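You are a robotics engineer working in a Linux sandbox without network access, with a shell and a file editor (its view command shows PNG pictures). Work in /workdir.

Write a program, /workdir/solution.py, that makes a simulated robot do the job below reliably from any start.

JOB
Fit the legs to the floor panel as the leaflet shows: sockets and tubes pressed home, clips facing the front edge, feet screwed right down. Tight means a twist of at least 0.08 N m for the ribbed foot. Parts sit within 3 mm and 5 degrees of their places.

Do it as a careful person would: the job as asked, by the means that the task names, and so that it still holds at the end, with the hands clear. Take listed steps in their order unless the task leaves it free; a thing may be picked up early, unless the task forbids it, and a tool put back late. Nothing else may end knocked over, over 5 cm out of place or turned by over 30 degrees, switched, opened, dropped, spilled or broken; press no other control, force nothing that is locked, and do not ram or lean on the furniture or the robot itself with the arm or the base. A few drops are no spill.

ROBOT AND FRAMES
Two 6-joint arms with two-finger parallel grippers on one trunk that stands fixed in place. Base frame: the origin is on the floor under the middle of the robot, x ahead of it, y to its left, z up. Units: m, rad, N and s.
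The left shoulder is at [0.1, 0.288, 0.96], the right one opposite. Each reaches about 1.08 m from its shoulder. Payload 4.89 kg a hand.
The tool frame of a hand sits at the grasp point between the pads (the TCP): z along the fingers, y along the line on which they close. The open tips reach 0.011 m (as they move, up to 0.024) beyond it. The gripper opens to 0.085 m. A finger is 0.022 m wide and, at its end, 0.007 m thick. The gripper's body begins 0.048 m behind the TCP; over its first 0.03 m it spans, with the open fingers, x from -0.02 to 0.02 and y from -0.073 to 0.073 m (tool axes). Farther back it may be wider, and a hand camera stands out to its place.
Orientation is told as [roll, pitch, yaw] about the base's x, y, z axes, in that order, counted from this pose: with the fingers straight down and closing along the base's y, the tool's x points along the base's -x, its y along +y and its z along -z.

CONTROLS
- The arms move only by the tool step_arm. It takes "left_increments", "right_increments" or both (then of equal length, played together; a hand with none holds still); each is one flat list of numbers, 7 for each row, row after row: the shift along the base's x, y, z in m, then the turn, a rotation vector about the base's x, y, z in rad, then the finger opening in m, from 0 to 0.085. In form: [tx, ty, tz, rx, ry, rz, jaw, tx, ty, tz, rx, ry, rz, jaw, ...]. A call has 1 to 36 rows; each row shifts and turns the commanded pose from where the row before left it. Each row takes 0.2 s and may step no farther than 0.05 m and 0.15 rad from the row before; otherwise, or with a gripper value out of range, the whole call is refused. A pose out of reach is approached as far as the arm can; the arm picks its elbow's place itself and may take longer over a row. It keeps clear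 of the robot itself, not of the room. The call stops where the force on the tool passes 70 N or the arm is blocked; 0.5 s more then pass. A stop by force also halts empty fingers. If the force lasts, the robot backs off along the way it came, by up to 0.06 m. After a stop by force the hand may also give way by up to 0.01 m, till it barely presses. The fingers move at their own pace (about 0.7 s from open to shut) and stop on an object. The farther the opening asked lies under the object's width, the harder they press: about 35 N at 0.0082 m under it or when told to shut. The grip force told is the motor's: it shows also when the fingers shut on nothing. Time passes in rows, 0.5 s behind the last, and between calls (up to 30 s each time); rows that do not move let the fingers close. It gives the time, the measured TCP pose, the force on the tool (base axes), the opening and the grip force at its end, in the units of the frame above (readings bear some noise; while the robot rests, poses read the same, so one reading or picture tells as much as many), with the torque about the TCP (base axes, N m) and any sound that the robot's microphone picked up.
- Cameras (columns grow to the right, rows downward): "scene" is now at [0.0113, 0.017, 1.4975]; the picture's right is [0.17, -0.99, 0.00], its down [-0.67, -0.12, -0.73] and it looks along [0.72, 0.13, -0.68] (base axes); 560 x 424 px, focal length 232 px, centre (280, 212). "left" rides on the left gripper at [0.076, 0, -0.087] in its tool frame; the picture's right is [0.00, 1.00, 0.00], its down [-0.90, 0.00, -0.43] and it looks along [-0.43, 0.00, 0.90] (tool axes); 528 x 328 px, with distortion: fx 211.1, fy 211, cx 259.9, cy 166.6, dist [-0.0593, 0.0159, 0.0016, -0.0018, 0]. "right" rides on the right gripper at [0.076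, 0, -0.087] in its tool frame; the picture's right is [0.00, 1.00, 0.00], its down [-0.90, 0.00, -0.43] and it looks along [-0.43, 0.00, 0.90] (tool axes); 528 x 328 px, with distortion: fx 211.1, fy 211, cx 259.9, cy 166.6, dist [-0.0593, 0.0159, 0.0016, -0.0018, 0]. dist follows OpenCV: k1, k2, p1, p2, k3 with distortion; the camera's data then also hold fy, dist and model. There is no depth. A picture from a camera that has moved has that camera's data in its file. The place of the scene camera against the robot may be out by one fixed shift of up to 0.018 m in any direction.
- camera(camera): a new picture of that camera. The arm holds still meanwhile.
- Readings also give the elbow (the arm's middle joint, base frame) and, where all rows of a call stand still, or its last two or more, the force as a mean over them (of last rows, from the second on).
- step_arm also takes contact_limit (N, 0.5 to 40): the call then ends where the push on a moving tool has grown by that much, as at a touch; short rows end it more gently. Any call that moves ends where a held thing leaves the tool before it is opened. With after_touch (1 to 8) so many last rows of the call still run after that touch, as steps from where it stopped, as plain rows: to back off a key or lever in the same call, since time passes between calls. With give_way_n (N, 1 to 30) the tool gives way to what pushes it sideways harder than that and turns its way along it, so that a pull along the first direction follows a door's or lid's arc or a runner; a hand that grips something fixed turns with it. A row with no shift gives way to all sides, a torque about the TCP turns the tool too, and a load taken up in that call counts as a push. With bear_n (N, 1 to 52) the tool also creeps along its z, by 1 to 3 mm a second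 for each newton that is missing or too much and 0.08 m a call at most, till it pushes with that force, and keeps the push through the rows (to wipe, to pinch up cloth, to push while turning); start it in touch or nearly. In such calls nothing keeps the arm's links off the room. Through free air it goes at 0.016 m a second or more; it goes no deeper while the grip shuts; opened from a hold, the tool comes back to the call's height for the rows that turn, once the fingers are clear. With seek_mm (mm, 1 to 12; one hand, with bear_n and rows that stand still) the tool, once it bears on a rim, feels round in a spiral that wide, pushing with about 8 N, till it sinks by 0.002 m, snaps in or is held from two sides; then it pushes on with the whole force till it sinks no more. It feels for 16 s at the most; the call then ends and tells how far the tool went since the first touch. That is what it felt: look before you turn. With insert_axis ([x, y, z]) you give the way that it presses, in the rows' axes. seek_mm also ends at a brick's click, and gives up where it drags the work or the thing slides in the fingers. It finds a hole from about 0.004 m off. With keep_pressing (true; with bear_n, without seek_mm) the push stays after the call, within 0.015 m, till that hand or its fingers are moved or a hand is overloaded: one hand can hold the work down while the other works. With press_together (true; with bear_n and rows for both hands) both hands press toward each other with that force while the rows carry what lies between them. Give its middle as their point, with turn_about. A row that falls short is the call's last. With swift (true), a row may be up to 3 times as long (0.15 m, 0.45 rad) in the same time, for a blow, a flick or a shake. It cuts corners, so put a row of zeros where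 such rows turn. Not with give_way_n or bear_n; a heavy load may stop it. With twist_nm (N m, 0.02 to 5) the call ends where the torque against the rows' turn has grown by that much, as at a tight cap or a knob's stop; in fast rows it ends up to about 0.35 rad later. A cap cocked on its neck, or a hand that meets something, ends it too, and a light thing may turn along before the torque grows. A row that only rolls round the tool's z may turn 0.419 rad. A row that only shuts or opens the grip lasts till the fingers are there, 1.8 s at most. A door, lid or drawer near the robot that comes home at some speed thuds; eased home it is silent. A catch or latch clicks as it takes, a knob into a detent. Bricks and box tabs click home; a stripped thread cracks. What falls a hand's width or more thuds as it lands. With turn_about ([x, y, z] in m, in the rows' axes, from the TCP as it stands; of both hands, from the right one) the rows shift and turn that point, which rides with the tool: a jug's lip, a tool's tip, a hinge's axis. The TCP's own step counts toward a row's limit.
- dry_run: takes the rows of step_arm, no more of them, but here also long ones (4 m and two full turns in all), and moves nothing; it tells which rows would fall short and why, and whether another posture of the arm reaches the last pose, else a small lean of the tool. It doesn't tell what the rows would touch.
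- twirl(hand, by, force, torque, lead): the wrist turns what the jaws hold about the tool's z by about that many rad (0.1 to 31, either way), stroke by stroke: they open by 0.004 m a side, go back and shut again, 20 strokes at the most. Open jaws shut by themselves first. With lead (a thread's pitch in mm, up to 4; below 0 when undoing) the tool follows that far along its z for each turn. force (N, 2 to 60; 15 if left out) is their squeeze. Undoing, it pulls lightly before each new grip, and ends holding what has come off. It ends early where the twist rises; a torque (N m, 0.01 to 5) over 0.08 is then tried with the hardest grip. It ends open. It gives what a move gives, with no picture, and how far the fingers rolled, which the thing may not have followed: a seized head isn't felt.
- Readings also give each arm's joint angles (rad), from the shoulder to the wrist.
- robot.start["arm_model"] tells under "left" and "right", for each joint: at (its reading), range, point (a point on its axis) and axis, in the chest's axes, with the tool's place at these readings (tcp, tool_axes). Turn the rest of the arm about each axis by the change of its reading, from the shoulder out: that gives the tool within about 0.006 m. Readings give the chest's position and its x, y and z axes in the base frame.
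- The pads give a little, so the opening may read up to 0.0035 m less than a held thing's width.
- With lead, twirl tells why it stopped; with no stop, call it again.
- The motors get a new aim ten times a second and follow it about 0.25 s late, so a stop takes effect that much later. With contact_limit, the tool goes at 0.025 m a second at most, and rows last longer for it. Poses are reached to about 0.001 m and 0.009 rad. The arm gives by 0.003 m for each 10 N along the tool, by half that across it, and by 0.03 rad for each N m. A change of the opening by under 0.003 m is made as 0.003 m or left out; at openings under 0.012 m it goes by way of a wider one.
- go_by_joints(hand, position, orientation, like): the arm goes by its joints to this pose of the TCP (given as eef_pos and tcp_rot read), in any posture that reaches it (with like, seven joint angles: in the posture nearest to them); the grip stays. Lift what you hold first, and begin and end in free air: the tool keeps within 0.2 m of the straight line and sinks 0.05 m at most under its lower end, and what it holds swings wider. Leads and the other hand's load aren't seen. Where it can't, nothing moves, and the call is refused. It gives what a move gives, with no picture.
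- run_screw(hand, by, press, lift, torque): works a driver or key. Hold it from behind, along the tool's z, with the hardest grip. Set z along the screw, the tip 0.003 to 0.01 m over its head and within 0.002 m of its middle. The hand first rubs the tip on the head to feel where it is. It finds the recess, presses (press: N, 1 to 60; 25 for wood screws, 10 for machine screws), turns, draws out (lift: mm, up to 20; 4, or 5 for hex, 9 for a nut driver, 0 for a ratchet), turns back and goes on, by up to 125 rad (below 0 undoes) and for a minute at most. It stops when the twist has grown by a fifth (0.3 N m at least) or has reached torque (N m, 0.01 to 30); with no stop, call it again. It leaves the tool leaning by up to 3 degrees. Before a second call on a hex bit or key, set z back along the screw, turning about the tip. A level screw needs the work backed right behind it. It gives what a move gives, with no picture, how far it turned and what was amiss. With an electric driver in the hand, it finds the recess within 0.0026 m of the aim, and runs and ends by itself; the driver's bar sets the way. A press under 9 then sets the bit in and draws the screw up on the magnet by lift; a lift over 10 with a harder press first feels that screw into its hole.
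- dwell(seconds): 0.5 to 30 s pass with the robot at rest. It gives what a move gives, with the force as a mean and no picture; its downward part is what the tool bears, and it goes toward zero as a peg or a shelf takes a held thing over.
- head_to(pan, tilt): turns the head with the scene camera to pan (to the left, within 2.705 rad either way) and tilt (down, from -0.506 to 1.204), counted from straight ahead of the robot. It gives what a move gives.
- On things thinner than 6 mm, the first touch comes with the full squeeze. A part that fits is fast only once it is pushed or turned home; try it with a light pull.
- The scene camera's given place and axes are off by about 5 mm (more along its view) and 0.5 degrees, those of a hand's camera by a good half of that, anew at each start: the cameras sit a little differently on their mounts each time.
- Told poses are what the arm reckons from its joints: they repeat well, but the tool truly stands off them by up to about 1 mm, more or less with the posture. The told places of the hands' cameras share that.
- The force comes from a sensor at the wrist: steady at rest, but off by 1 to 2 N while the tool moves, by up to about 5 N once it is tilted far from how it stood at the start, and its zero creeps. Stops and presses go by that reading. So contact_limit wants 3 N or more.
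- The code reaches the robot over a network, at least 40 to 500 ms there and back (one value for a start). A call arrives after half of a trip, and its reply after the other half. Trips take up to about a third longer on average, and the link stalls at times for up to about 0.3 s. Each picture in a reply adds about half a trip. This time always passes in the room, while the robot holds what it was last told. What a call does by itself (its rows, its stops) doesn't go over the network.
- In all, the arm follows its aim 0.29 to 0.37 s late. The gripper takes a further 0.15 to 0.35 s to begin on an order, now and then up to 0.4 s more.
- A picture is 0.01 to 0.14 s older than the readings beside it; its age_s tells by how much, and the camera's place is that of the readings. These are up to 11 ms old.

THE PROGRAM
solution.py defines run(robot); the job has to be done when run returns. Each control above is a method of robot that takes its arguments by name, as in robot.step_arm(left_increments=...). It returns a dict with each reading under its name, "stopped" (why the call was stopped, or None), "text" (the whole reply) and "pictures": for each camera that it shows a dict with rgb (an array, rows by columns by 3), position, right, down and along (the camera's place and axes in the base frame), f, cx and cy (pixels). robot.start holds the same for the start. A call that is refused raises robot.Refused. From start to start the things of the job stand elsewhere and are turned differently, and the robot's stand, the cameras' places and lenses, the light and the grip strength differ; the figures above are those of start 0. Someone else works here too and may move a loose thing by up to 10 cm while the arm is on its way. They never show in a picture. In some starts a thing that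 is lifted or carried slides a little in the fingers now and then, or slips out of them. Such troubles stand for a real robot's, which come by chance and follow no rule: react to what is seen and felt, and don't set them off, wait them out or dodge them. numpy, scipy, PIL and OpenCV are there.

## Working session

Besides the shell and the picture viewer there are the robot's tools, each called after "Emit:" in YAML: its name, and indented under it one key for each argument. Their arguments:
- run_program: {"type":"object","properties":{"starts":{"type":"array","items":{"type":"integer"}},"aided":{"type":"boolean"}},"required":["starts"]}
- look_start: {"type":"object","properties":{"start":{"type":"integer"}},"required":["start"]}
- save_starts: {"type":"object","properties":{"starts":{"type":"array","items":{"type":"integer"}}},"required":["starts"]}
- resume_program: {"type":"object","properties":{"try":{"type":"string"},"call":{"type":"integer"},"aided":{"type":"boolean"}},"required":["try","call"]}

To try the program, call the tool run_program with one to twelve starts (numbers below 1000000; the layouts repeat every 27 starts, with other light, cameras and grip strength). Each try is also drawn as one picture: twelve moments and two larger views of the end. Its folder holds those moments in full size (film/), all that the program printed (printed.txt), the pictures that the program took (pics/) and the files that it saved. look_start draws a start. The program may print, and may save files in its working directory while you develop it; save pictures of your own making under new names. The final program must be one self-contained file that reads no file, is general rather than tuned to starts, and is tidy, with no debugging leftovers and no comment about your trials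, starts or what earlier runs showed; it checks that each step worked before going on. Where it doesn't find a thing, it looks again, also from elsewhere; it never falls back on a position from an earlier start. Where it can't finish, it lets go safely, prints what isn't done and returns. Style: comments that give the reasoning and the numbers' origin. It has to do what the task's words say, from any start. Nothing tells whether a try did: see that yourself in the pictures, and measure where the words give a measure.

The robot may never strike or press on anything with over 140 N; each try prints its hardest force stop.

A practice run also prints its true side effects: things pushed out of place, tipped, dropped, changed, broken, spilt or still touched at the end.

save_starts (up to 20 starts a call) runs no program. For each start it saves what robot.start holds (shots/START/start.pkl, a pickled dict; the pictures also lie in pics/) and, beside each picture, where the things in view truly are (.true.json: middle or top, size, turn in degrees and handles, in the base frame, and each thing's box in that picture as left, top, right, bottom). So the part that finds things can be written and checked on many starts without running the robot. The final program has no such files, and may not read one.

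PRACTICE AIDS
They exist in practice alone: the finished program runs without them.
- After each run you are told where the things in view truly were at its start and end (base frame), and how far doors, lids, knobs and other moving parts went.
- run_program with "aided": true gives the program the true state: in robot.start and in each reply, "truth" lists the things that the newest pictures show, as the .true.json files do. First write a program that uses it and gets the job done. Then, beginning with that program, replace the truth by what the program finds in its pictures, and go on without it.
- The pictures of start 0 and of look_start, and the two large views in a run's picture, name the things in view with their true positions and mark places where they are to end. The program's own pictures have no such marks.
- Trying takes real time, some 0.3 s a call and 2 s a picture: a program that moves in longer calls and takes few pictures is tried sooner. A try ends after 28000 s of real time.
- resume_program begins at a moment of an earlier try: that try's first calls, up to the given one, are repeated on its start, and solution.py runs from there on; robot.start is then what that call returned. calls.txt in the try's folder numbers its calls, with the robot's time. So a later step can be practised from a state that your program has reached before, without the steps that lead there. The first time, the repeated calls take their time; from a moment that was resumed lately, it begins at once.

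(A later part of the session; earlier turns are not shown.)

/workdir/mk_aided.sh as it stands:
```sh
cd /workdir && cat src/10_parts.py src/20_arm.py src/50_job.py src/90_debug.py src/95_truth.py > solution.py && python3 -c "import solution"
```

```bash
cd /workdir && cat src/90_debug.py src/95_truth.py geo.py mont.py fake.py
```

```text
# ================================================================ practice wrapper
import pickle, time
def log(arm, text):
    p = arm.pose
    print('   %6.1f %s %s | %s h%.2f l%.1f F%s o%.4f' % (arm.reading['clock'], arm.side[0], text, p.point.round(4), p.heading, p.lean/DEG, arm.force, arm.opening))
class Spy:
    def __init__(s, robot):
        s.r = robot; s.start = robot.start; s.Refused = robot.Refused; s.n = 0; s.calls = 0; s.last = robot.start; s.tag = ''; s.truth = robot.start.get('truth'); s.extra = None
    def step_arm(s, **k):
        r = s.r.step_arm(**k); s.calls += 1; s.last = r
        if r.get('heard'): print('      [call %d %.1f heard %r]' % (s.calls, r['clock'], r['heard']))
        if r['stopped'] and 'as much as was asked' not in r['stopped']: print('      [call %d %.1f STOP %s]' % (s.calls, r['clock'], r['stopped'][:200]))
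        return r
    def camera(s, camera):
        r = s.r.camera(camera=camera); s.calls += 1; s.n += 1; s.truth = r.get('truth')
        pickle.dump((r['pictures'][camera], dict(truth=s.truth, hand=camera, call=s.calls, extra=s.extra, L={k: v for k, v in s.last.items() if k not in ('pictures', 'truth', 'arm_model')})), open('p%03d_%s.pkl' % (s.n, s.tag), 'wb'))
        return r
    def __getattr__(s, name):
        def f(**k):
            s.calls += 1; return getattr(s.r, name)(**k)
        return f
def run(robot):
    t = time.process_time()
    Job(Spy(robot)).run()
    print('cpu', time.process_time() - t)
NAMES = {'leg socket': SOCKET, 'leg tube': TUBE, 'plinth clip': CLIP, 'ribbed foot': FOOT}
def from_truth(t):
    kind = NAMES[t['name']]; c = np.array(t['centre'], float); h = np.radians(t['yaw']) - np.pi/2
    R = turn(UP*h) if kind is CLIP else np.eye(3)
    if t['tilt'] > 8: R = turn(np.array([0, np.radians(t['tilt']), 0]))
    if kind is CLIP: o = c - R @ [.007, 0, -.004]
    else: o = c + R @ [0, 0, -kind.steps[-1][1]/2]
    if t['tilt'] <= 8 and kind is not CLIP: o[2] = t['foot_top_z'][1]
    p = Part(kind, o, R); p.t = t; return p
def snap(self, arm, tag):
    self.robot.tag = tag; self.robot.camera(camera=arm.side if arm else 'scene')
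    T = self.robot.truth
    P = [from_truth(t) for t in T if t['name'] in NAMES]
    known = self.loose + self.fitted() + [a.held() for a in self.arms if a.load is not None]
    if known:
        for p in P:
            d = min([np.linalg.norm(k.middle - p.middle) for k in known if k.kind is p.kind] or [1])
            if d > .003: print('   CHANGED', tag, self.robot.calls, round(d, 4), {k: v for k, v in p.t.items() if k not in ('box', 'size')})
    for t in T:
        if 'panel' in t['name'] and self.panel is not None and np.linalg.norm(np.array(t['centre'][:2]) - self.panel.origin[:2]) > .0008:
            print('   PANEL', t['centre'], t['yaw']); self.panel.origin[:2] = t['centre'][:2]
    return P
def survey(self):
    snap(self, None, 'scene')
    y0 = max(t['centre'][1] for t in self.robot.truth if 'socket' in t['name']) - .357
    self.panel = Body([.82, y0, .77]); c = self.panel.origin
    found = []
    for arm, sg in zip(self.arms[::-1], (-1, 1)):
        self.make_way_for(arm)
        for y, x, z, h, l, tag in ((.31*sg, -.06, .25, 0, 0, 'survey'), (.31*sg, .0, .2, -.5*sg, 0, 'survey'), (0, -.07, .22, 0, 0, 'cal'), (0, -.05, .2, -1.6*sg+.0, 0, 'cal'), (0, -.05, .2, 1.7*sg, 0, 'cal'),
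                              (.135*sg, -.07, .07, 2*sg, 0, 'cal'), (.135*sg, -.07, .07, 0, 25*DEG, 'cal'), (.135*sg, -.07, .07, -2*sg, 0, 'cal')):
            self.travel(arm, self.within_reach(arm, Pose(c + [x, y, z], h, l)), .085)
            keep = self.loose; self.loose = []
            P = snap(self, arm, tag); self.loose = keep
            for p in P:
                if all(np.linalg.norm(p.origin - q.origin) > .01 for q in self.loose): self.loose.append(p)
    self.pegs = [c + [.095, y, .006] for y in (.24, .305, -.24, -.305)]
    for p in self.loose:
        if p.kind is CLIP or p.tilt: print(p.t)
    print(len(self.loose), 'parts')
def look_at_loose(self, arm, part):
    P = [p for p in snap(self, arm, part.kind.name + '_near') if p.kind is part.kind and all(np.linalg.norm(p.middle - q.middle) > .008 for q in self.loose + self.fitted() if q is not part)]
    if not P:
        P = [p for p in snap(self, None, 'scene') if p.kind is part.kind and all(np.linalg.norm(p.middle - q.middle) > .02 for q in self.loose + self.fitted() if q is not part)]
        if not P: raise Trouble('gone')
    p = min(P, key=lambda p: np.linalg.norm(p.origin - part.origin)); d = np.linalg.norm(p.origin - part.origin) + .03*abs(wrap(p.heading - part.heading))
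    part.origin, part.axes = p.origin, p.axes
    log(arm, 'hover'); return d
def look_at_held(self, arm, leg):
    P = [p for p in snap(self, arm, arm.load.kind.name + '_held') if p.kind is arm.load.kind]
    h = arm.held(); p = min(P, key=lambda p: np.linalg.norm(p.origin - h.origin))
    d = p.origin - h.origin
    log(arm, 'held %s tilt %s dyaw %.1f' % ((d*1000).round(1), p.t['tilt'], wrap(p.heading - h.heading)/DEG if p.kind is CLIP else 0))
    if np.linalg.norm(d) > .03 or p.t['tilt'] > 8: raise Trouble('lost')
    if np.linalg.norm(d) > .0015: print('   SLID', d, p.t); arm.hold(p)
def look_at_leg(self, arm, leg):
    P = snap(self, arm, 'done')
    print('   ->', [(p.kind.name, p.t['centre'], p.t['yaw'], p.t['tilt']) for p in P if gap_xy(p.origin, self.seat(leg, 0)) < .02])
def recover(self):
    for arm in self.arms:
        if arm.load is not None:
            print('   load at trouble', arm.opening); self.let_go(arm, .085)
        if arm.pose.point[2] < .95: arm.go(self.within_reach(arm, arm.pose.at_height(.97)))
    loose = []
    for arm, sg in zip(self.arms[::-1], (-1, 1)):
        self.travel(arm, self.within_reach(arm, Pose(self.panel.origin + [-.1, .25*sg, .28], 0, 0)), .085)
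        for p in snap(self, arm, 'lost'):
            if all(np.linalg.norm(p.middle - q.middle) > .018 or q.kind is not p.kind for q in loose + self.fitted()): loose.append(p)
    self.loose = loose
def finish(self):
    for leg in self.legs[2:]:
        arm = self.arms[int(leg.hole[1] < 0)]
        self.travel(arm, Pose(self.seat(leg, .1) + [-.075, 0, 0], 0, 15*DEG), .085); snap(self, arm, 'final')
        self.travel(arm, Pose(self.seat(leg, .175) + [-.02, 0, 0], 0, 0), .085); snap(self, arm, 'final')
    for arm in self.arms: self.park(arm)
    print([(l.name, list(l.parts), l.tight) for l in self.legs])
for f in (survey, look_at_loose, look_at_held, look_at_leg, recover, finish): setattr(Job, f.__name__, f)
import numpy as np, cv2, pickle
def KD(p): return np.array([[p['f'],0,p['cx']],[0,p.get('fy',p['f']),p['cy']],[0,0,1.]]), np.array(p.get('dist',np.zeros(5)),float)
def axes(p): return np.array([p['right'],p['down'],p['along']],float)
def proj(p,X):
    X=np.asarray(X,float); c=(X-p['position'])@axes(p).T
    x=c[...,0]/c[...,2]; y=c[...,1]/c[...,2]; K,d=KD(p); r2=x*x+y*y
    g=1+d[0]*r2+d[1]*r2*r2+d[4]*r2**3
    xd=x*g+2*d[2]*x*y+d[3]*(r2+2*x*x); yd=y*g+d[2]*(r2+2*y*y)+2*d[3]*x*y
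    return np.stack([K[0,0]*xd+K[0,2],K[1,1]*yd+K[1,2]],-1)
def ortho(p,x0,x1,y0,y1,z,res):
    xs=np.arange(x1,x0,-res); ys=np.arange(y1,y0,-res)
    X,Y=np.meshgrid(xs,ys,indexing='ij'); uv=proj(p,np.stack([X,Y,X*0+z],-1)).astype(np.float32)
    return cv2.remap(p['rgb'],uv[...,0],uv[...,1],cv2.INTER_CUBIC),xs,ys
def L(f): return pickle.load(open(f,'rb'))[0]
def grid(im,xs,ys,step=.01):
    im=im.copy()
    for v in np.arange(np.ceil(xs[-1]/step),np.floor(xs[0]/step)+1)*step:
        i=int(round((xs[0]-v)/(xs[0]-xs[1]))); im[min(i,len(xs)-1),::3]=(0,255,0); cv2.putText(im,'%.2f'%v,(0,i),0,.4,(255,255,0),1)
    for v in np.arange(np.ceil(ys[-1]/step),np.floor(ys[0]/step)+1)*step:
        j=int(round((ys[0]-v)/(ys[0]-ys[1]))); im[::3,min(j,len(ys)-1)]=(0,255,0); cv2.putText(im,'%.2f'%v,(j,12),0,.4,(255,255,0),1)
    return im
def ray(p,uv):
    K,d=KD(p); n=cv2.undistortPoints(np.array(uv,float).reshape(-1,1,2),K,d).reshape(-1,2)
    v=np.c_[n,np.ones(len(n))]@axes(p); return v/np.linalg.norm(v,axis=1,keepdims=True)
def back(p,uv,z):
    v=ray(p,uv); return p['position']+v*((z-p['position'][2])/v[:,2])[:,None]
def tri(ps,uvs):
    A=np.zeros((3,3));b=np.zeros(3)
    for p,uv in zip(ps,uvs):
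        v=ray(p,uv)[0]; M=np.eye(3)-np.outer(v,v); A+=M; b+=M@p['position']
    return np.linalg.solve(A,b)
def side(p,c,z0,z1,half=.04,res=.0002):
    "vertical plane through c facing the camera; horizontal coordinate to the viewer's left"
    d=np.array(c[:2])-p['position'][:2]; d/=np.linalg.norm(d); e=np.array([-d[1],d[0]])
    zs=np.arange(z1,z0,-res); ss=np.arange(half,-half,-res); Z,S=np.meshgrid(zs,ss,indexing='ij')
    uv=proj(p,np.stack([c[0]+S*e[0],c[1]+S*e[1],Z],-1)).astype(np.float32)
    im=cv2.remap(p['rgb'],uv[...,0],uv[...,1],cv2.INTER_CUBIC); im=(255*(im/255.)**.65).astype(np.uint8)
    return grid(im,zs,ss)
import sys,pickle,numpy as np,cv2
def load(f):
    if f.endswith('.pkl'): return np.ascontiguousarray(pickle.load(open(f,'rb'))[0]['rgb'][::-1,::-1,::-1])
    im=cv2.imread(f)
    return np.ascontiguousarray(im[::-1,::-1]) if ('left' in f or 'right' in f) else im
if __name__=='__main__':
    sc=float(sys.argv[1]); cols=int(sys.argv[2]); ims=[]
    import os
    crop=[int(x) for x in os.environ.get('CROP','0,9999,0,9999').split(',')]
    gam=float(os.environ.get('GAM',1))
    for f in sys.argv[3:]:
        i=cv2.resize(load(f)[crop[2]:crop[3],crop[0]:crop[1]],None,fx=sc,fy=sc,interpolation=cv2.INTER_CUBIC)
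        i=(255*(i/255.)**gam).astype(np.uint8)
        cv2.putText(i,f.split('/')[-1][:-4],(4,16),0,.55,(0,255,255),1); ims.append(i)
    h=max(i.shape[0] for i in ims); w=max(i.shape[1] for i in ims)
    rows=(len(ims)+cols-1)//cols; M=np.zeros((rows*h,cols*w,3),np.uint8)
    for k,i in enumerate(ims): M[k//cols*h:k//cols*h+i.shape[0],k%cols*w:k%cols*w+i.shape[1]]=i
    cv2.imwrite('/tmp/m.png',M)
# kinematic stand-in, to catch slips in the code before a real run
import pickle,numpy as np,json,sys,os
import solution as S
from scipy.spatial.transform import Rotation
class Fake:
    Refused=RuntimeError
    def __init__(s,n):
        s.start=pickle.load(open('/workdir/shots/%d/start.pkl'%n,'rb')); s.L=dict(s.start)
        s.T=json.load(open('/workdir/shots/%d/pics/000_scene.true.json'%n))['things']; s.start['truth']=s.T
    def camera(s,camera): return dict(truth=s.T,pictures={camera:{}})
    def step_arm(s,**k):
        s.L=dict(s.L)
        for h in('left','right'):
            for r in np.array(k.get(h+'_increments',[])).reshape(-1,7):
                assert np.linalg.norm(r[:3])<=.05 and np.linalg.norm(r[3:6])<=.15,r
                s.L[h+'_eef_pos']=s.L[h+'_eef_pos']+r[:3]; s.L[h+'_tcp_rot']=(Rotation.from_rotvec(r[3:6])*Rotation.from_euler('xyz',s.L[h+'_tcp_rot'])).as_euler('xyz'); s.L[h+'_opening']=r[6]
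        return s.L
if __name__=='__main__':
    os.makedirs('/tmp/fk',exist_ok=True); os.chdir('/tmp/fk')
    for n in map(int,sys.argv[1:]):
        j=S.Job(S.Spy(Fake(n)))
        for a in j.arms: j.park(a)
        j.survey()
        for kind in S.KINDS:
            for leg in j.legs:
                if kind is S.CLIP and not leg.front: continue
                try:
                    p=j.choose(kind,leg); a,t,u=j.plan(p,leg)
                except S.Trouble as e: print('TROUBLE',e); continue
                print(n,kind.name,leg.name,a.side,'lean %.0f take %.2f put %.2f'%(t.lean/S.DEG,t.heading,u.heading), np.round(j.stroke_range(a,u.point),2) if kind is S.FOOT else '')
                j.loose.remove(p); leg.parts[kind.name]=S.Part(kind,j.seat(leg,kind.home))
```

```bash
cd /workdir && python3 - <<'E'
s=open('src/90_debug.py').read()
s=s.replace("import pickle, time\n","import pickle, time, builtins\ndef print(*a):\n    with open('log.txt', 'a') as f: builtins.print(*a, file=f)\n")
open('src/90_debug.py','w').write(s)
E
sh mk_aided.sh; ls runs/019_start2 | head -20; cat runs/024_start2/printed.txt | tail -30 | cut -c1-170
```

```text
calls.txt
film
film.png
p001_scene.pkl
p002_survey.pkl
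p003_survey.pkl
p004_cal.pkl
p005_cal.pkl
p006_cal.pkl
p007_cal.pkl
p008_cal.pkl
p009_cal.pkl
p010_survey.pkl
p011_survey.pkl
p012_cal.pkl
p013_cal.pkl
p014_cal.pkl
p015_cal.pkl
p016_cal.pkl
p017_cal.pkl
    803.7 r strokes 0.00 3.23 -2.42 | [0.7493 0.0349 0.9174] h0.41 l-0.1 F[ 1.3 -0.8 -0.9] o0.0659
    814.1 r top -0.3 | [0.7503 0.0349 0.9322] h3.24 l0.1 F[ 1.  -0.5  1.2] o0.0358
    819.4 r left 12.5 sank 3.5 [-1.2 -0.3  3.1] | [0.7499 0.0355 0.9287] h-2.42 l-0.1 F[ 0.4 -0.1  1.8] o0.0358
    830.2 r left 9.0 sank 3.5 [-0.4 -0.5  4.1] | [0.7499 0.0353 0.9252] h-2.42 l-0.0 F[ 1.2 -0.3  2.8] o0.0358
    841.0 r left 5.5 sank 3.5 [-0.8  0.4  4.9] | [0.7496 0.0355 0.9217] h-2.42 l-0.1 F[0.8 0.6 3.6] o0.0365
    851.9 r left 2.1 sank 3.4 [-1.5  0.3  3.2] | [0.7499 0.0351 0.9183] h-2.42 l0.1 F[0.1 0.5 1.9] o0.0358
    862.7 r left -0.0 sank 2.1 [-0.5 -0.1  3.9] | [0.7503 0.0353 0.9162] h-2.42 l-0.0 F[1.1 0.1 2.6] o0.0358
    873.6 r left -0.2 sank 0.2 [-0.4 -0.3  3.6] | [0.75   0.0356 0.916 ] h-2.42 l-0.0 F[ 1.2 -0.1  2.3] o0.0358
    886.8 r twist 0.64 | [0.7492 0.0353 0.8979] h0.85 l0.1 F[-0.3 -0.4 -0.1] o0.0531
    888.2 r sounds [] | [0.7503 0.0354 0.898 ] h0.83 l0.1 F[ 1.6  0.  -0.4] o0.0675
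   CHANGED done 114 0.016 {'name': 'ribbed foot', 'centre': [0.889, 0.035, 0.881], 'yaw': -82.0, 'tilt': 0, 'foot_top_z': [0.857, 0.905]}
   -> [('clip', [0.743, 0.036, 0.81], -89.0, 0), ('socket', [0.75, 0.035, 0.778], -76.0, 0), ('tube', [0.75, 0.036, 0.827], -79.0, 0), ('foot', [0.75, 0.036, 0.881], -78.
   CHANGED foot_near 117 0.016 {'name': 'ribbed foot', 'centre': [0.889, 0.035, 0.881], 'yaw': -82.0, 'tilt': 0, 'foot_top_z': [0.857, 0.905]}
    898.3 l hover | [0.82   0.5263 0.8401] h0.32 l-0.0 F[-0.5  0.1  0.6] o0.0739
   CHANGED foot_held 123 0.016 {'name': 'ribbed foot', 'centre': [0.889, 0.035, 0.881], 'yaw': -82.0, 'tilt': 0, 'foot_top_z': [0.857, 0.905]}
    909.1 l held [-0.2  0.3  0.2] tilt 0 dyaw 0.0 | [0.7502 0.3046 0.9794] h0.00 l-0.2 F[-0.8  0.6  0. ] o0.0538
    912.3 l miss [0.4 0.2 0.1] | [0.7496 0.3045 0.9235] h0.01 l0.1 F[-0.6  0.2  0.5] o0.0538
    915.4 l touch -0.5 mm high | [0.7499 0.3047 0.9151] h0.01 l0.1 F[0.1 0.9 0.5] o0.0538
    916.8 l strokes 0.00 2.83 -2.82 | [0.7499 0.3046 0.9151] h0.01 l0.1 F[-0.4  0.6  0.7] o0.0659
    927.3 l top -0.1 | [0.7503 0.3055 0.9324] h2.84 l-0.2 F[-0.9  0.7  1.2] o0.0358
    932.5 l left 12.3 sank 3.7 [ 0.4 -0.1  4.1] | [0.75   0.3057 0.9287] h-2.82 l-0.1 F[-0.5  0.4  4.7] o0.0365
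    943.3 l left 8.9 sank 3.4 [ 0.7 -0.4  3.9] | [0.7501 0.3046 0.9253] h-2.81 l-0.1 F[-0.2  0.1  4.5] o0.0358
    954.5 l left 5.2 sank 3.7 [ 0.  -0.4  4.2] | [0.7501 0.3048 0.9216] h-2.81 l-0.1 F[-0.9  0.1  4.8] o0.0365
    965.3 l left 1.4 sank 3.8 [ 0.5 -0.3  3.8] | [0.7502 0.3048 0.9178] h-2.82 l-0.1 F[-0.4  0.2  4.4] o0.0365
    976.1 l left -0.2 sank 1.6 [ 0.8 -0.4  2.9] | [0.75   0.3047 0.9162] h-2.82 l-0.1 F[-0.1  0.1  3.5] o0.0365
    990.5 l twist 0.15 | [0.7502 0.3051 0.898 ] h0.43 l0.2 F[-0.3  0.   0.4] o0.0538
    991.7 l twist 0.87 | [0.7503 0.3051 0.898 ] h0.38 l0.2 F[ 0.1 -0.1  0.5] o0.0538
    993.3 l sounds [] | [0.7503 0.3051 0.898 ] h0.35 l0.2 F[-0.6  0.6  0.3] o0.0678
   CHANGED done 153 0.016 {'name': 'ribbed foot', 'centre': [0.889, 0.035, 0.881], 'yaw': -82.0, 'tilt': 0, 'foot_top_z': [0.857, 0.905]}
   -> [('clip', [0.744, 0.306, 0.81], -88.0, 0), ('socket', [0.75, 0.305, 0.778], -108.0, 0), ('tube', [0.75, 0.305, 0.827], -106.0, 0), ('foot', [0.75, 0.305, 0.881], -1
```

Emit:
run_program:
  starts: [3,4,5,9]
  aided: true

```text
start 3: the program ran to its end; ended at 1000 s after 438 calls; force stops 0; side effects: none; picture: runs/025_start3/film.png
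truly, at the start (base frame, m): plinth clip middle [0.913, 0.548, 0.766], turned -90.0 degrees; plinth clip middle [0.898, -0.224, 0.766], turned -179.0 degrees; leg socket middle [0.727, 0.432, 0.771], turned -90.0 degrees; leg tube middle [0.915, 0.41, 0.804], turned -90.0 degrees; ribbed foot middle [0.82, 0.432, 0.778], turned -90.0 degrees; leg socket middle [0.727, 0.527, 0.771], turned -90.0 degrees; leg tube middle [0.915, 0.475, 0.804], turned -90.0 degrees; ribbed foot middle [0.82, 0.527, 0.778], turned -90.0 degrees; leg socket middle [0.727, -0.092, 0.771], turned -90.0 degrees; leg tube middle [0.915, -0.07, 0.804], turned -90.0 degrees; ribbed foot middle [0.82, -0.092, 0.778], turned -90.0 degrees; leg socket middle [0.727, -0.187, 0.771], turned -90.0 degrees; leg tube middle [0.915, -0.135, 0.804], turned -90.0 degrees; ribbed foot middle [0.82, -0.187, 0.778], turned -90.0 degrees
truly, at the end (base frame, m): plinth clip middle [0.743, 0.306, 0.81], turned -92.0 degrees; plinth clip middle [0.742, 0.037, 0.81], turned -90.0 degrees; leg socket middle [0.889, 0.306, 0.778], turned -100.0 degrees; leg tube middle [0.889, 0.306, 0.827], turned -133.0 degrees; ribbed foot middle [0.889, 0.306, 0.881], turned -101.0 degrees; leg socket middle [0.749, 0.306, 0.778], turned -105.0 degrees; leg tube middle [0.749, 0.306, 0.827], turned -103.0 degrees; ribbed foot middle [0.749, 0.306, 0.881], turned -107.0 degrees; leg socket middle [0.889, 0.036, 0.778], turned -77.0 degrees; leg tube middle [0.889, 0.035, 0.827], turned -125.0 degrees; ribbed foot middle [0.889, 0.035, 0.881], turned -82.0 degrees; leg socket middle [0.749, 0.036, 0.778], turned -76.0 degrees; leg tube middle [0.749, 0.036, 0.827], turned -75.0 degrees; ribbed foot middle [0.749,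 0.036, 0.881], turned -75.0 degrees

start 4: the program ran to its end; ended at 955 s after 429 calls; force stops 0; side effects: none; picture: runs/025_start4/film.png
truly, at the start (base frame, m): plinth clip middle [0.905, 0.559, 0.766], turned 96.0 degrees; plinth clip middle [0.913, -0.208, 0.766], turned -90.0 degrees; leg socket middle [0.727, 0.432, 0.771], turned -90.0 degrees; leg tube middle [0.915, 0.41, 0.804], turned -90.0 degrees; ribbed foot middle [0.82, 0.432, 0.778], turned -90.0 degrees; leg socket middle [0.727, 0.527, 0.771], turned -90.0 degrees; leg tube middle [0.915, 0.475, 0.804], turned -90.0 degrees; ribbed foot middle [0.82, 0.527, 0.778], turned -90.0 degrees; leg socket middle [0.727, -0.092, 0.771], turned -90.0 degrees; leg tube middle [0.915, -0.07, 0.804], turned -90.0 degrees; ribbed foot middle [0.82, -0.092, 0.778], turned -90.0 degrees; leg socket middle [0.727, -0.187, 0.771], turned -90.0 degrees; leg tube middle [0.915, -0.135, 0.804], turned -90.0 degrees; ribbed foot middle [0.82, -0.187, 0.778], turned -90.0 degrees; unit floor panel middle [0.82, 0.17, 0.761], turned -90.0 degrees; leg kit board middle [0.815, 0.17, 0.758], turned -90.0 degrees
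truly, at the end (base frame, m): plinth clip middle [0.744, 0.304, 0.81], turned -87.0 degrees; plinth clip middle [0.913, -0.208, 0.766], turned -90.0 degrees; leg socket middle [0.89, 0.304, 0.778], turned -101.0 degrees; leg tube middle [0.891, 0.304, 0.827], turned -130.0 degrees; ribbed foot middle [0.891, 0.304, 0.881], turned -101.0 degrees; leg socket middle [0.75, 0.304, 0.778], turned -107.0 degrees; leg tube middle [0.751, 0.304, 0.827], turned -107.0 degrees; ribbed foot middle [0.751, 0.304, 0.881], turned -110.0 degrees; leg socket middle [0.771, -0.059, 0.771], turned -108.0 degrees; leg tube middle [0.89, 0.034, 0.827], turned -108.0 degrees; ribbed foot middle [0.89, 0.034, 0.881], turned -50.0 degrees; leg socket middle [0.89, 0.034, 0.778], turned -73.0 degrees; leg tube middle [0.915, -0.135, 0.804], turned -90.0 degrees; ribbed foot middle [0.82, -0.187, 0.778], turned -90.0 degrees

start 5: the program ran to its end; ended at 1122 s after 520 calls; force stops 0; side effects: none; picture: runs/025_start5/film.png
truly, at the start (base frame, m): plinth clip middle [0.913, 0.548, 0.766], turned -90.0 degrees; plinth clip middle [0.913, -0.208, 0.766], turned -90.0 degrees; leg socket middle [0.727, 0.432, 0.771], turned -90.0 degrees; leg tube middle [0.915, 0.41, 0.804], turned -90.0 degrees; ribbed foot middle [0.82, 0.432, 0.778], turned -90.0 degrees; leg socket middle [0.727, 0.527, 0.771], turned -90.0 degrees; leg tube middle [0.915, 0.475, 0.804], turned -90.0 degrees; ribbed foot middle [0.82, 0.527, 0.778], turned -90.0 degrees; leg socket middle [0.727, -0.092, 0.771], turned -90.0 degrees; leg tube middle [0.915, -0.07, 0.804], turned -90.0 degrees; ribbed foot middle [0.82, -0.092, 0.778], turned -90.0 degrees; leg socket middle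 [0.727, -0.187, 0.771], turned -90.0 degrees; leg tube middle [0.915, -0.135, 0.804], turned -90.0 degrees; ribbed foot middle [0.82, -0.187, 0.778], turned -90.0 degrees
truly, at the end (base frame, m): plinth clip middle [0.743, 0.305, 0.81], turned -93.0 degrees; plinth clip middle [0.743, 0.035, 0.81], turned -92.0 degrees; leg socket middle [0.89, 0.304, 0.778], turned -102.0 degrees; leg tube middle [0.89, 0.304, 0.827], turned 156.0 degrees; ribbed foot middle [0.89, 0.304, 0.881], turned -161.0 degrees; leg socket middle [0.75, 0.305, 0.778], turned -108.0 degrees; leg tube middle [0.75, 0.305, 0.827], turned -154.0 degrees; ribbed foot middle [0.75, 0.305, 0.881], turned -159.0 degrees; leg socket middle [0.89, 0.034, 0.778], turned -78.0 degrees; leg tube middle [0.89, 0.034, 0.827], turned -126.0 degrees; ribbed foot middle [0.89, 0.034, 0.881], turned -84.0 degrees; leg socket middle [0.75, 0.035, 0.778], turned -77.0 degrees; leg tube middle [0.75, 0.034, 0.827], turned -79.0 degrees; ribbed foot middle [0.75, 0.034, 0.881], turned -78.0 degrees

start 9: the program ran to its end; ended at 1104 s after 537 calls; force stops 0; side effects: none; picture: runs/025_start9/film.png
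truly, at the start (base frame, m): plinth clip middle [0.913, 0.598, 0.766], turned -90.0 degrees; plinth clip middle [0.913, -0.158, 0.766], turned -90.0 degrees; leg socket middle [0.727, 0.482, 0.771], turned -90.0 degrees; leg tube middle [0.915, 0.46, 0.804], turned -90.0 degrees; ribbed foot middle [0.82, 0.482, 0.778], turned -90.0 degrees; leg socket middle [0.727, 0.577, 0.771], turned -90.0 degrees; leg tube middle [0.915, 0.525, 0.804], turned -90.0 degrees; ribbed foot middle [0.82, 0.577, 0.778], turned -90.0 degrees; leg socket middle [0.727, -0.042, 0.771], turned -90.0 degrees; leg tube middle [0.915, -0.02, 0.804], turned -90.0 degrees; ribbed foot middle [0.82, -0.042, 0.778], turned -90.0 degrees; leg socket middle [0.727, -0.137, 0.771], turned -90.0 degrees; leg tube middle [0.915, -0.085, 0.804], turned -90.0 degrees; ribbed foot middle [0.82, -0.137, 0.778], turned -90.0 degrees
truly, at the end (base frame, m): plinth clip middle [0.744, 0.355, 0.81], turned -91.0 degrees; plinth clip middle [0.743, 0.084, 0.81], turned -90.0 degrees; leg socket middle [0.89, 0.354, 0.778], turned -100.0 degrees; leg tube middle [0.891, 0.354, 0.827], turned -166.0 degrees; ribbed foot middle [0.891, 0.354, 0.881], turned -148.0 degrees; leg socket middle [0.75, 0.354, 0.778], turned -108.0 degrees; leg tube middle [0.75, 0.354, 0.827], turned -152.0 degrees; ribbed foot middle [0.75, 0.354, 0.881], turned -156.0 degrees; leg socket middle [0.89, 0.084, 0.778], turned -78.0 degrees; leg tube middle [0.89, 0.084, 0.827], turned -64.0 degrees; ribbed foot middle [0.89, 0.084, 0.881], turned -58.0 degrees; leg socket middle [0.75, 0.084, 0.778], turned -77.0 degrees; leg tube middle [0.75, 0.084, 0.827], turned -75.0 degrees; ribbed foot middle [0.75, 0.084, 0.881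], turned -75.0 degrees
```

```bash
cd /workdir; for s in 3 4 5 9; do echo == $s; grep -E "CHANGED|SLID|TROUBLE|PANEL|STOP|pop|False|load at|thud|crack|cpu|twist" runs/025_start$s/log.txt | grep -v "twist -\?0.[01]" | cut -c1-210 | head -50; done
```

```text
== 3
   PANEL [0.819, 0.171, 0.761] -90.0
    658.0 l twist 0.95 | [0.8892 0.0357 0.8984] h-0.30 l15.3 F[-0.5 -0.9  0.1] o0.0540
      [call 335 708.4 heard 'pop']
    757.5 l twist 0.80 | [0.889  0.306  0.8977] h0.48 l-0.1 F[0.6 0.  1.4] o0.0536
    758.9 l sounds ['pop', 'snap'] | [0.8889 0.306  0.8977] h0.46 l-0.1 F[-0.7  0.7  1.8] o0.0679
      [call 371 804.7 heard 'pop']
      [call 373 815.6 heard 'pop']
    862.2 r twist 1.15 | [0.749  0.036  0.8982] h0.79 l0.3 F[ 0.2 -0.5  0.8] o0.0532
    863.7 r sounds ['pop', 'snap', 'pop', 'snap'] | [0.7491 0.036  0.8982] h0.76 l0.3 F[-0.1 -0.2  0.6] o0.0688
    969.1 l twist 0.98 | [0.7485 0.306  0.8981] h0.46 l-0.0 F[-0.4  0.4  1.6] o0.0540
cpu 6.280754358
== 4
      [call 43 96.5 STOP stopped in row 7 (left hand): the held thing left the tool; the commanded pose is now the measured one]
TROUBLE the left arm was stopped: stopped in row 7 (left hand): the held thing left the tool; the commanded pose is now the measured one
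   load at trouble 0.0
   CHANGED lost 48 0.1354 {'name': 'leg socket', 'centre': [0.771, -0.059, 0.771], 'yaw': -108.0, 'tilt': 26, 'foot_top_z': [0.737, 0.806]}
   CHANGED lost 51 0.1354 {'name': 'leg socket', 'centre': [0.771, -0.059, 0.771], 'yaw': -108.0, 'tilt': 26, 'foot_top_z': [0.737, 0.806]}
TROUBLE no socket for the front right leg
TROUBLE no socket for the front right leg
      [call 234 482.1 heard 'pop']
      [call 236 491.9 heard 'pop']
    711.7 l sounds ['pop', 'snap', 'pop'] | [0.8889 0.0327 0.8979] h-0.73 l14.9 F[ 0.8  0.6 -1.4] o0.0681
   PANEL [0.82, 0.169, 0.761] -90.0
      [call 364 762.3 heard 'pop']
    812.1 l twist 0.57 | [0.8899 0.3042 0.8982] h0.48 l0.1 F[ 0.6 -0.4 -0.7] o0.0536
    813.8 l sounds ['pop', 'snap'] | [0.8899 0.3041 0.8982] h0.46 l0.1 F[ 1.4  0.  -0.9] o0.0681
      [call 402 874.1 heard 'pop']
    924.0 l twist 0.95 | [0.7496 0.304  0.898 ] h0.46 l0.1 F[-0.7  1.4 -0.4] o0.0540
    925.6 l sounds ['pop', 'snap'] | [0.7504 0.3038 0.8982] h0.43 l0.1 F[ 0.  -0.7 -1.2] o0.0684
[('rear right', ['socket', 'tube', 'foot'], False), ('rear left', ['socket', 'tube', 'foot'], True), ('front right', [], False), ('front left', ['socket', 'tube', 'clip', 'foot'], True)]
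cpu 5.304219539
== 5
   PANEL [0.82, 0.169, 0.761] -90.0
    641.2 l twist 0.78 | [0.8895 0.0343 0.8984] h-0.07 l15.2 F[ 3.1 -1.6  3.5] o0.0528
      [call 324 683.3 heard 'pop']
      [call 326 694.3 heard 'pop']
      [call 328 705.2 heard 'pop']
      [call 330 716.2 heard 'pop']
    861.7 l sounds ['pop', 'snap', 'pop', 'snap', 'pop', 'snap', 'pop'] | [0.8902 0.3043 0.8978] h-0.26 l-0.1 F[0.6 0.  0.7] o0.0689
    967.0 r twist 0.65 | [0.7505 0.0339 0.8976] h0.85 l-0.0 F[ 1.3 -0.2  0.2] o0.0532
      [call 492 1071.4 heard 'pop']
   1091.5 l twist 1.07 | [0.7501 0.3044 0.8979] h0.47 l-0.1 F[ 0.5 -0.3  0.6] o0.0537
   1093.0 l sounds ['pop', 'snap'] | [0.7501 0.3044 0.8979] h0.43 l-0.1 F[ 0.1 -0.4  0.4] o0.0680
[('rear right', ['socket', 'tube', 'foot'], True), ('rear left', ['socket', 'tube', 'foot'], False), ('front right', ['socket', 'tube', 'clip', 'foot'], True), ('front left', ['socket', 'tube', 'clip', 'foot'],
cpu 5.871383268
== 9
      [call 265 469.5 heard 'pop']
    697.5 l sounds ['pop'] | [0.8903 0.0838 0.8983] h-0.68 l9.8 F[-0.3 -0.6 -0.1] o0.0680
   PANEL [0.82, 0.219, 0.761] -90.0
      [call 396 738.4 heard 'pop']
      [call 410 803.2 heard 'pop']
    825.1 l twist 0.95 | [0.8902 0.3543 0.898 ] h0.55 l0.1 F[ 0.3 -0.2  0.1] o0.0541
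    826.7 l sounds ['pop', 'snap', 'pop', 'snap'] | [0.8902 0.3542 0.8979] h0.52 l0.1 F[ 0.2  0.1 -0.4] o0.0683
    937.4 r twist 0.59 | [0.7498 0.0843 0.8982] h0.90 l0.1 F[ 0.6 -0.6  0.3] o0.0530
      [call 506 1052.0 heard 'pop']
   1073.9 l twist 1.29 | [0.7504 0.3549 0.8983] h0.55 l-0.0 F[0.5 0.  2.8] o0.0530
   1075.3 l sounds ['pop', 'snap'] | [0.7502 0.3548 0.898 ] h0.50 l-0.0 F[-0.2 -0.5  0.4] o0.0680
[('rear right', ['socket', 'tube', 'foot'], False), ('rear left', ['socket', 'tube', 'foot'], True), ('front right', ['socket', 'tube', 'clip', 'foot'], True), ('front left', ['socket', 'tube', 'clip', 'foot'],
cpu 5.905119214
```

```bash
cd /workdir && for s in 5 ; do echo == $s; awk '/^foot/{f=1} f' runs/025_start$s/log.txt | grep -v -E "CHANGED|twist -?0.0" | cut -c1-150 | head -90; done
```

```text
== 5
foot rear right
    481.6 l hover | [ 0.8203 -0.0921  0.8403] h-0.42 l5.9 F[ 0.  -0.5  0.5] o0.0744
    492.0 l held [0.7 0.8 0.5] tilt 0 dyaw 0.0 | [0.8791 0.0388 0.9808] h-0.25 l6.4 F[ 0.5 -0.4 -0.2] o0.0539
    495.4 l miss [-0.2  0.2  0. ] | [0.89   0.034  0.9243] h-0.26 l6.0 F[ 0.5 -0.3  0.5] o0.0539
    498.4 l touch 0.6 mm high | [0.8898 0.0339 0.9169] h-0.26 l6.0 F[ 0.2 -0.3  0.1] o0.0539
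    499.9 l strokes 0.26 0.66 -1.54 | [0.8899 0.0339 0.9169] h-0.26 l6.0 F[ 0.  -0.4  0.4] o0.0664
    506.7 l top -0.3 | [0.8962 0.0389 0.9347] h0.66 l15.0 F[ 0.4 -0.1  1.6] o0.0363
    511.4 l left 14.9 sank 1.1 [ 0.5 -1.6  2.3] | [0.8902 0.026  0.9336] h-1.54 l15.4 F[ 0.5 -1.7  2.9] o0.0363
    521.1 l left 13.3 sank 1.6 [ 1.5 -1.8  3.7] | [0.89   0.0261 0.932 ] h-1.54 l15.5 F[ 1.5 -1.9  4.3] o0.0363
    530.9 l left 11.9 sank 1.4 [1.1 0.2 4.2] | [0.8897 0.026  0.9306] h-1.53 l15.2 F[1.1 0.1 4.8] o0.0363
    540.7 l left 10.7 sank 1.2 [0.7 0.2 2.8] | [0.8901 0.026  0.9294] h-1.53 l15.2 F[0.7 0.1 3.4] o0.0363
    550.4 l left 9.0 sank 1.7 [1.  0.  3.8] | [0.8905 0.0261 0.9277] h-1.54 l15.2 F[ 1.  -0.1  4.4] o0.0367
    560.2 l left 7.8 sank 1.2 [ 0.7 -0.6  3.5] | [0.8904 0.0262 0.9265] h-1.53 l15.2 F[ 0.7 -0.7  4.1] o0.0363
    570.0 l left 6.4 sank 1.4 [ 1.3 -1.   3.7] | [0.8905 0.0263 0.9251] h-1.53 l15.2 F[ 1.3 -1.1  4.3] o0.0367
    579.8 l left 4.9 sank 1.5 [0.9 0.  3.9] | [0.8904 0.0261 0.9236] h-1.53 l15.0 F[ 0.9 -0.1  4.5] o0.0367
    589.6 l left 3.7 sank 1.2 [0.3 0.3 3.9] | [0.8906 0.026  0.9224] h-1.53 l15.1 F[0.3 0.2 4.5] o0.0363
    599.3 l left 2.2 sank 1.5 [ 1.  -1.3  3.6] | [0.8903 0.0261 0.9209] h-1.54 l15.1 F[ 1.  -1.4  4.2] o0.0363
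    609.1 l left 0.8 sank 1.4 [ 2.1 -1.4  4.9] | [0.8898 0.0263 0.9195] h-1.53 l15.3 F[ 2.1 -1.5  5.5] o0.0367
    618.9 l left -0.0 sank 0.8 [ 0.1 -1.5  2.2] | [0.8894 0.0264 0.9187] h-1.53 l15.2 F[ 0.1 -1.6  2.8] o0.0367
    628.7 l left -0.1 sank 0.1 [-0.3 -2.5  4. ] | [0.8897 0.0249 0.9186] h-1.54 l15.3 F[-0.3 -2.6  4.6] o0.0367
    639.7 l twist 0.14 | [0.8897 0.0342 0.8984] h-0.01 l15.2 F[ 1.2 -0.4  2.8] o0.0532
    641.2 l twist 0.78 | [0.8895 0.0343 0.8984] h-0.07 l15.2 F[ 3.1 -1.6  3.5] o0.0528
    643.0 l sounds [] | [0.8895 0.0346 0.8981] h-0.07 l15.1 F[0.6 0.  0.1] o0.0680
   -> [('socket', [0.89, 0.035, 0.778], -77.0, 0), ('tube', [0.89, 0.034, 0.827], -126.0, 0), ('foot', [0.89, 0.034, 0.881], -83.0, 0)]
foot rear left
    648.9 l hover | [0.8198 0.4318 0.8402] h0.19 l-0.2 F[-0.1 -0.1 -0.1] o0.0739
    659.2 l held [ 0.4  0.  -0.3] tilt 0 dyaw 0.0 | [0.8894 0.3037 0.9794] h0.03 l-0.1 F[-0.4  0.6 -0.2] o0.0528
    662.7 l miss [-0.2 -0.2 -0.1] | [0.8897 0.3038 0.9242] h0.04 l0.2 F[-0.2 -0.4  0. ] o0.0528
    665.9 l touch -0.2 mm high | [0.8894 0.3039 0.9159] h0.03 l0.2 F[-0.6  0.9 -0.3] o0.0528
    667.4 l strokes 0.00 2.86 -2.79 | [0.8894 0.3039 0.9159] h0.03 l0.2 F[ 0.   0.  -0.2] o0.0669
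    678.1 l top -0.1 | [0.8906 0.3037 0.9324] h2.86 l0.1 F[0.3 0.  0.6] o0.0356
      [call 324 683.3 heard 'pop']
    683.3 l left 12.4 sank 3.6 [-0.3  0.   4. ] | [0.8899 0.3042 0.9288] h-2.79 l-0.1 F[-0.3  0.2  3.9] o0.0356
      [call 325 691.4 heard 'snap']
      [call 326 694.3 heard 'pop']
    694.3 l left 8.7 sank 3.7 [-0.7 -0.1  4.1] | [0.8896 0.3045 0.9251] h-2.79 l-0.2 F[-0.7  0.1  4. ] o0.0356
      [call 327 702.4 heard 'snap']
      [call 328 705.2 heard 'pop']
    705.2 l left 5.4 sank 3.3 [0.  0.  4.4] | [0.8901 0.3041 0.9218] h-2.79 l-0.0 F[0.  0.2 4.3] o0.0356
      [call 329 713.3 heard 'snap']
      [call 330 716.2 heard 'pop']
    716.2 l left 1.9 sank 3.5 [-0.6 -0.2  4.2] | [0.8902 0.3041 0.9183] h-2.79 l-0.2 F[-0.6  0.   4.1] o0.0356
    727.1 l left -0.0 sank 1.9 [ 0.4 -0.6  3.5] | [0.8896 0.3032 0.9164] h-2.80 l-0.1 F[ 0.4 -0.4  3.4] o0.0361
    738.1 l left -0.1 sank 0.1 [ 0.4 -0.4  4.3] | [0.8894 0.3032 0.9163] h-2.79 l-0.1 F[ 0.4 -0.2  4.2] o0.0361
    861.7 l sounds ['pop', 'snap', 'pop', 'snap', 'pop', 'snap', 'pop'] | [0.8902 0.3043 0.8978] h-0.26 l-0.1 F[0.6 0.  0.7] o0.0689
   -> [('socket', [0.89, 0.305, 0.778], -101.0, 0), ('tube', [0.89, 0.305, 0.827], 156.0, 0), ('foot', [0.89, 0.305, 0.881], -160.0, 0)]
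foot front right
    872.1 r hover | [ 0.8202 -0.1864  0.8406] h0.12 l0.2 F[ 0.6 -0.6 -0.3] o0.0744
    883.4 r held [-0.3  0.6  0.1] tilt 0 dyaw 0.0 | [0.7502 0.0338 0.9799] h0.40 l0.1 F[ 0.1 -0.9 -0.8] o0.0537
    886.8 r miss [-0.2 -0.2 -0.1] | [0.7504 0.0346 0.9241] h0.41 l-0.1 F[ 0.8 -1.2  0. ] o0.0537
    890.0 r touch -0.6 mm high | [0.7503 0.0346 0.9154] h0.41 l-0.1 F[ 0.  -0.3 -0.2] o0.0537
    891.5 r strokes 0.00 3.23 -2.42 | [0.7503 0.0346 0.9154] h0.41 l-0.0 F[ 0.  -0.2  0. ] o0.0660
    902.1 r top -0.0 | [0.7505 0.0336 0.9325] h3.23 l0.1 F[ 0.7 -0.9  0.3] o0.0361
    907.4 r left 12.2 sank 3.8 [-0.5  0.2  3.3] | [0.7498 0.0343 0.9287] h-2.42 l-0.1 F[ 0.2 -0.1  3.3] o0.0361
    918.6 r left 8.8 sank 3.4 [ 0.1 -0.7  3.6] | [0.7504 0.0339 0.9253] h-2.42 l-0.1 F[ 0.8 -1.   3.6] o0.0361
    929.5 r left 5.1 sank 3.7 [-0.2 -0.2  3.9] | [0.7503 0.0337 0.9216] h-2.42 l-0.1 F[ 0.5 -0.5  3.9] o0.0361
    940.5 r left 1.6 sank 3.5 [0.4 0.3 3.5] | [0.7504 0.0335 0.9181] h-2.42 l-0.1 F[1.1 0.  3.5] o0.0361
    951.5 r left -0.4 sank 2.0 [-0.7  1.1  4.6] | [0.7494 0.034  0.9161] h-2.42 l0.1 F[0.  0.8 4.6] o0.0363
    967.0 r twist 0.65 | [0.7505 0.0339 0.8976] h0.85 l-0.0 F[ 1.3 -0.2  0.2] o0.0532
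    968.5 r sounds [] | [0.7504 0.0339 0.8976] h0.83 l-0.0 F[ 0.2 -0.1 -0.6] o0.0680
   -> [('clip', [0.743, 0.034, 0.81], -92.0, 0), ('socket', [0.75, 0.034, 0.778], -76.0, 0), ('tube', [0.75, 0.034, 0.827], -78.0, 0), ('foot', [0.75,
foot front left
    978.9 l hover | [0.8198 0.5267 0.8398] h0.31 l-0.0 F[ 0.2 -0.1  0.8] o0.0748
    990.1 l held [0.1 0.3 0.9] tilt 0 dyaw 0.0 | [0.7499 0.3038 0.9802] h0.01 l-0.0 F[0.6 0.2 0.3] o0.0537
    993.5 l miss [ 0.6 -0.1 -0.1] | [0.7493 0.3038 0.9242] h0.01 l-0.0 F[ 0.1 -0.3  0.7] o0.0537
    996.7 l touch -0.6 mm high | [0.7494 0.3036 0.9155] h0.01 l0.1 F[ 0.7 -0.2  0.5] o0.0537
    998.2 l strokes 0.00 2.83 -2.82 | [0.7493 0.3036 0.9155] h0.00 l0.1 F[ 0.8 -0.4  0.5] o0.0664
   1009.9 l top -0.1 | [0.7506 0.3044 0.9324] h2.83 l-0.0 F[ 0.2 -0.1  1.6] o0.0363
   1015.2 l left 12.2 sank 3.8 [-1.   0.2  4.4] | [0.7497 0.304  0.9286] h-2.82 l0.1 F[-0.8 -0.4  5.2] o0.0363
   1026.1 l left 8.7 sank 3.5 [-0.4  0.1  4.3] | [0.7502 0.3044 0.9251] h-2.82 l-0.1 F[-0.2 -0.5  5.1] o0.0363
   1037.1 l left 5.2 sank 3.5 [-1.1  0.1  4.3] | [0.7497 0.3043 0.9216] h-2.82 l0.1 F[-0.9 -0.5  5.1] o0.0363
   1048.1 l left 1.7 sank 3.5 [-0.3  0.3  2.4] | [0.7495 0.3043 0.9181] h-2.82 l0.1 F[-0.1 -0.3  3.2] o0.0363
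   1059.1 l left -0.2 sank 1.9 [0.8 0.5 5.3] | [0.7506 0.304  0.9162] h-2.82 l-0.3 F[ 1.  -0.1  6.1] o0.0363
      [call 492 1071.4 heard 'pop']
      [call 503 1085.6 heard 'snap']
   1091.5 l twist 1.07 | [0.7501 0.3044 0.8979] h0.47 l-0.1 F[ 0.5 -0.3  0.6] o0.0537
   1093.0 l sounds ['pop', 'snap'] | [0.7501 0.3044 0.8979] h0.43 l-0.1 F[ 0.1 -0.4  0.4] o0.0680
   -> [('clip', [0.743, 0.305, 0.81], -93.0, 0), ('socket', [0.75, 0.305, 0.778], -108.0, 0), ('tube', [0.75, 0.305, 0.827], -154.0, 0), ('foot', [0.7
[('rear right', ['socket', 'tube', 'foot'], True), ('rear left', ['socket', 'tube', 'foot'], False), ('front right', ['socket', 'tube', 'clip', 'foot'
cpu 5.871383268
```

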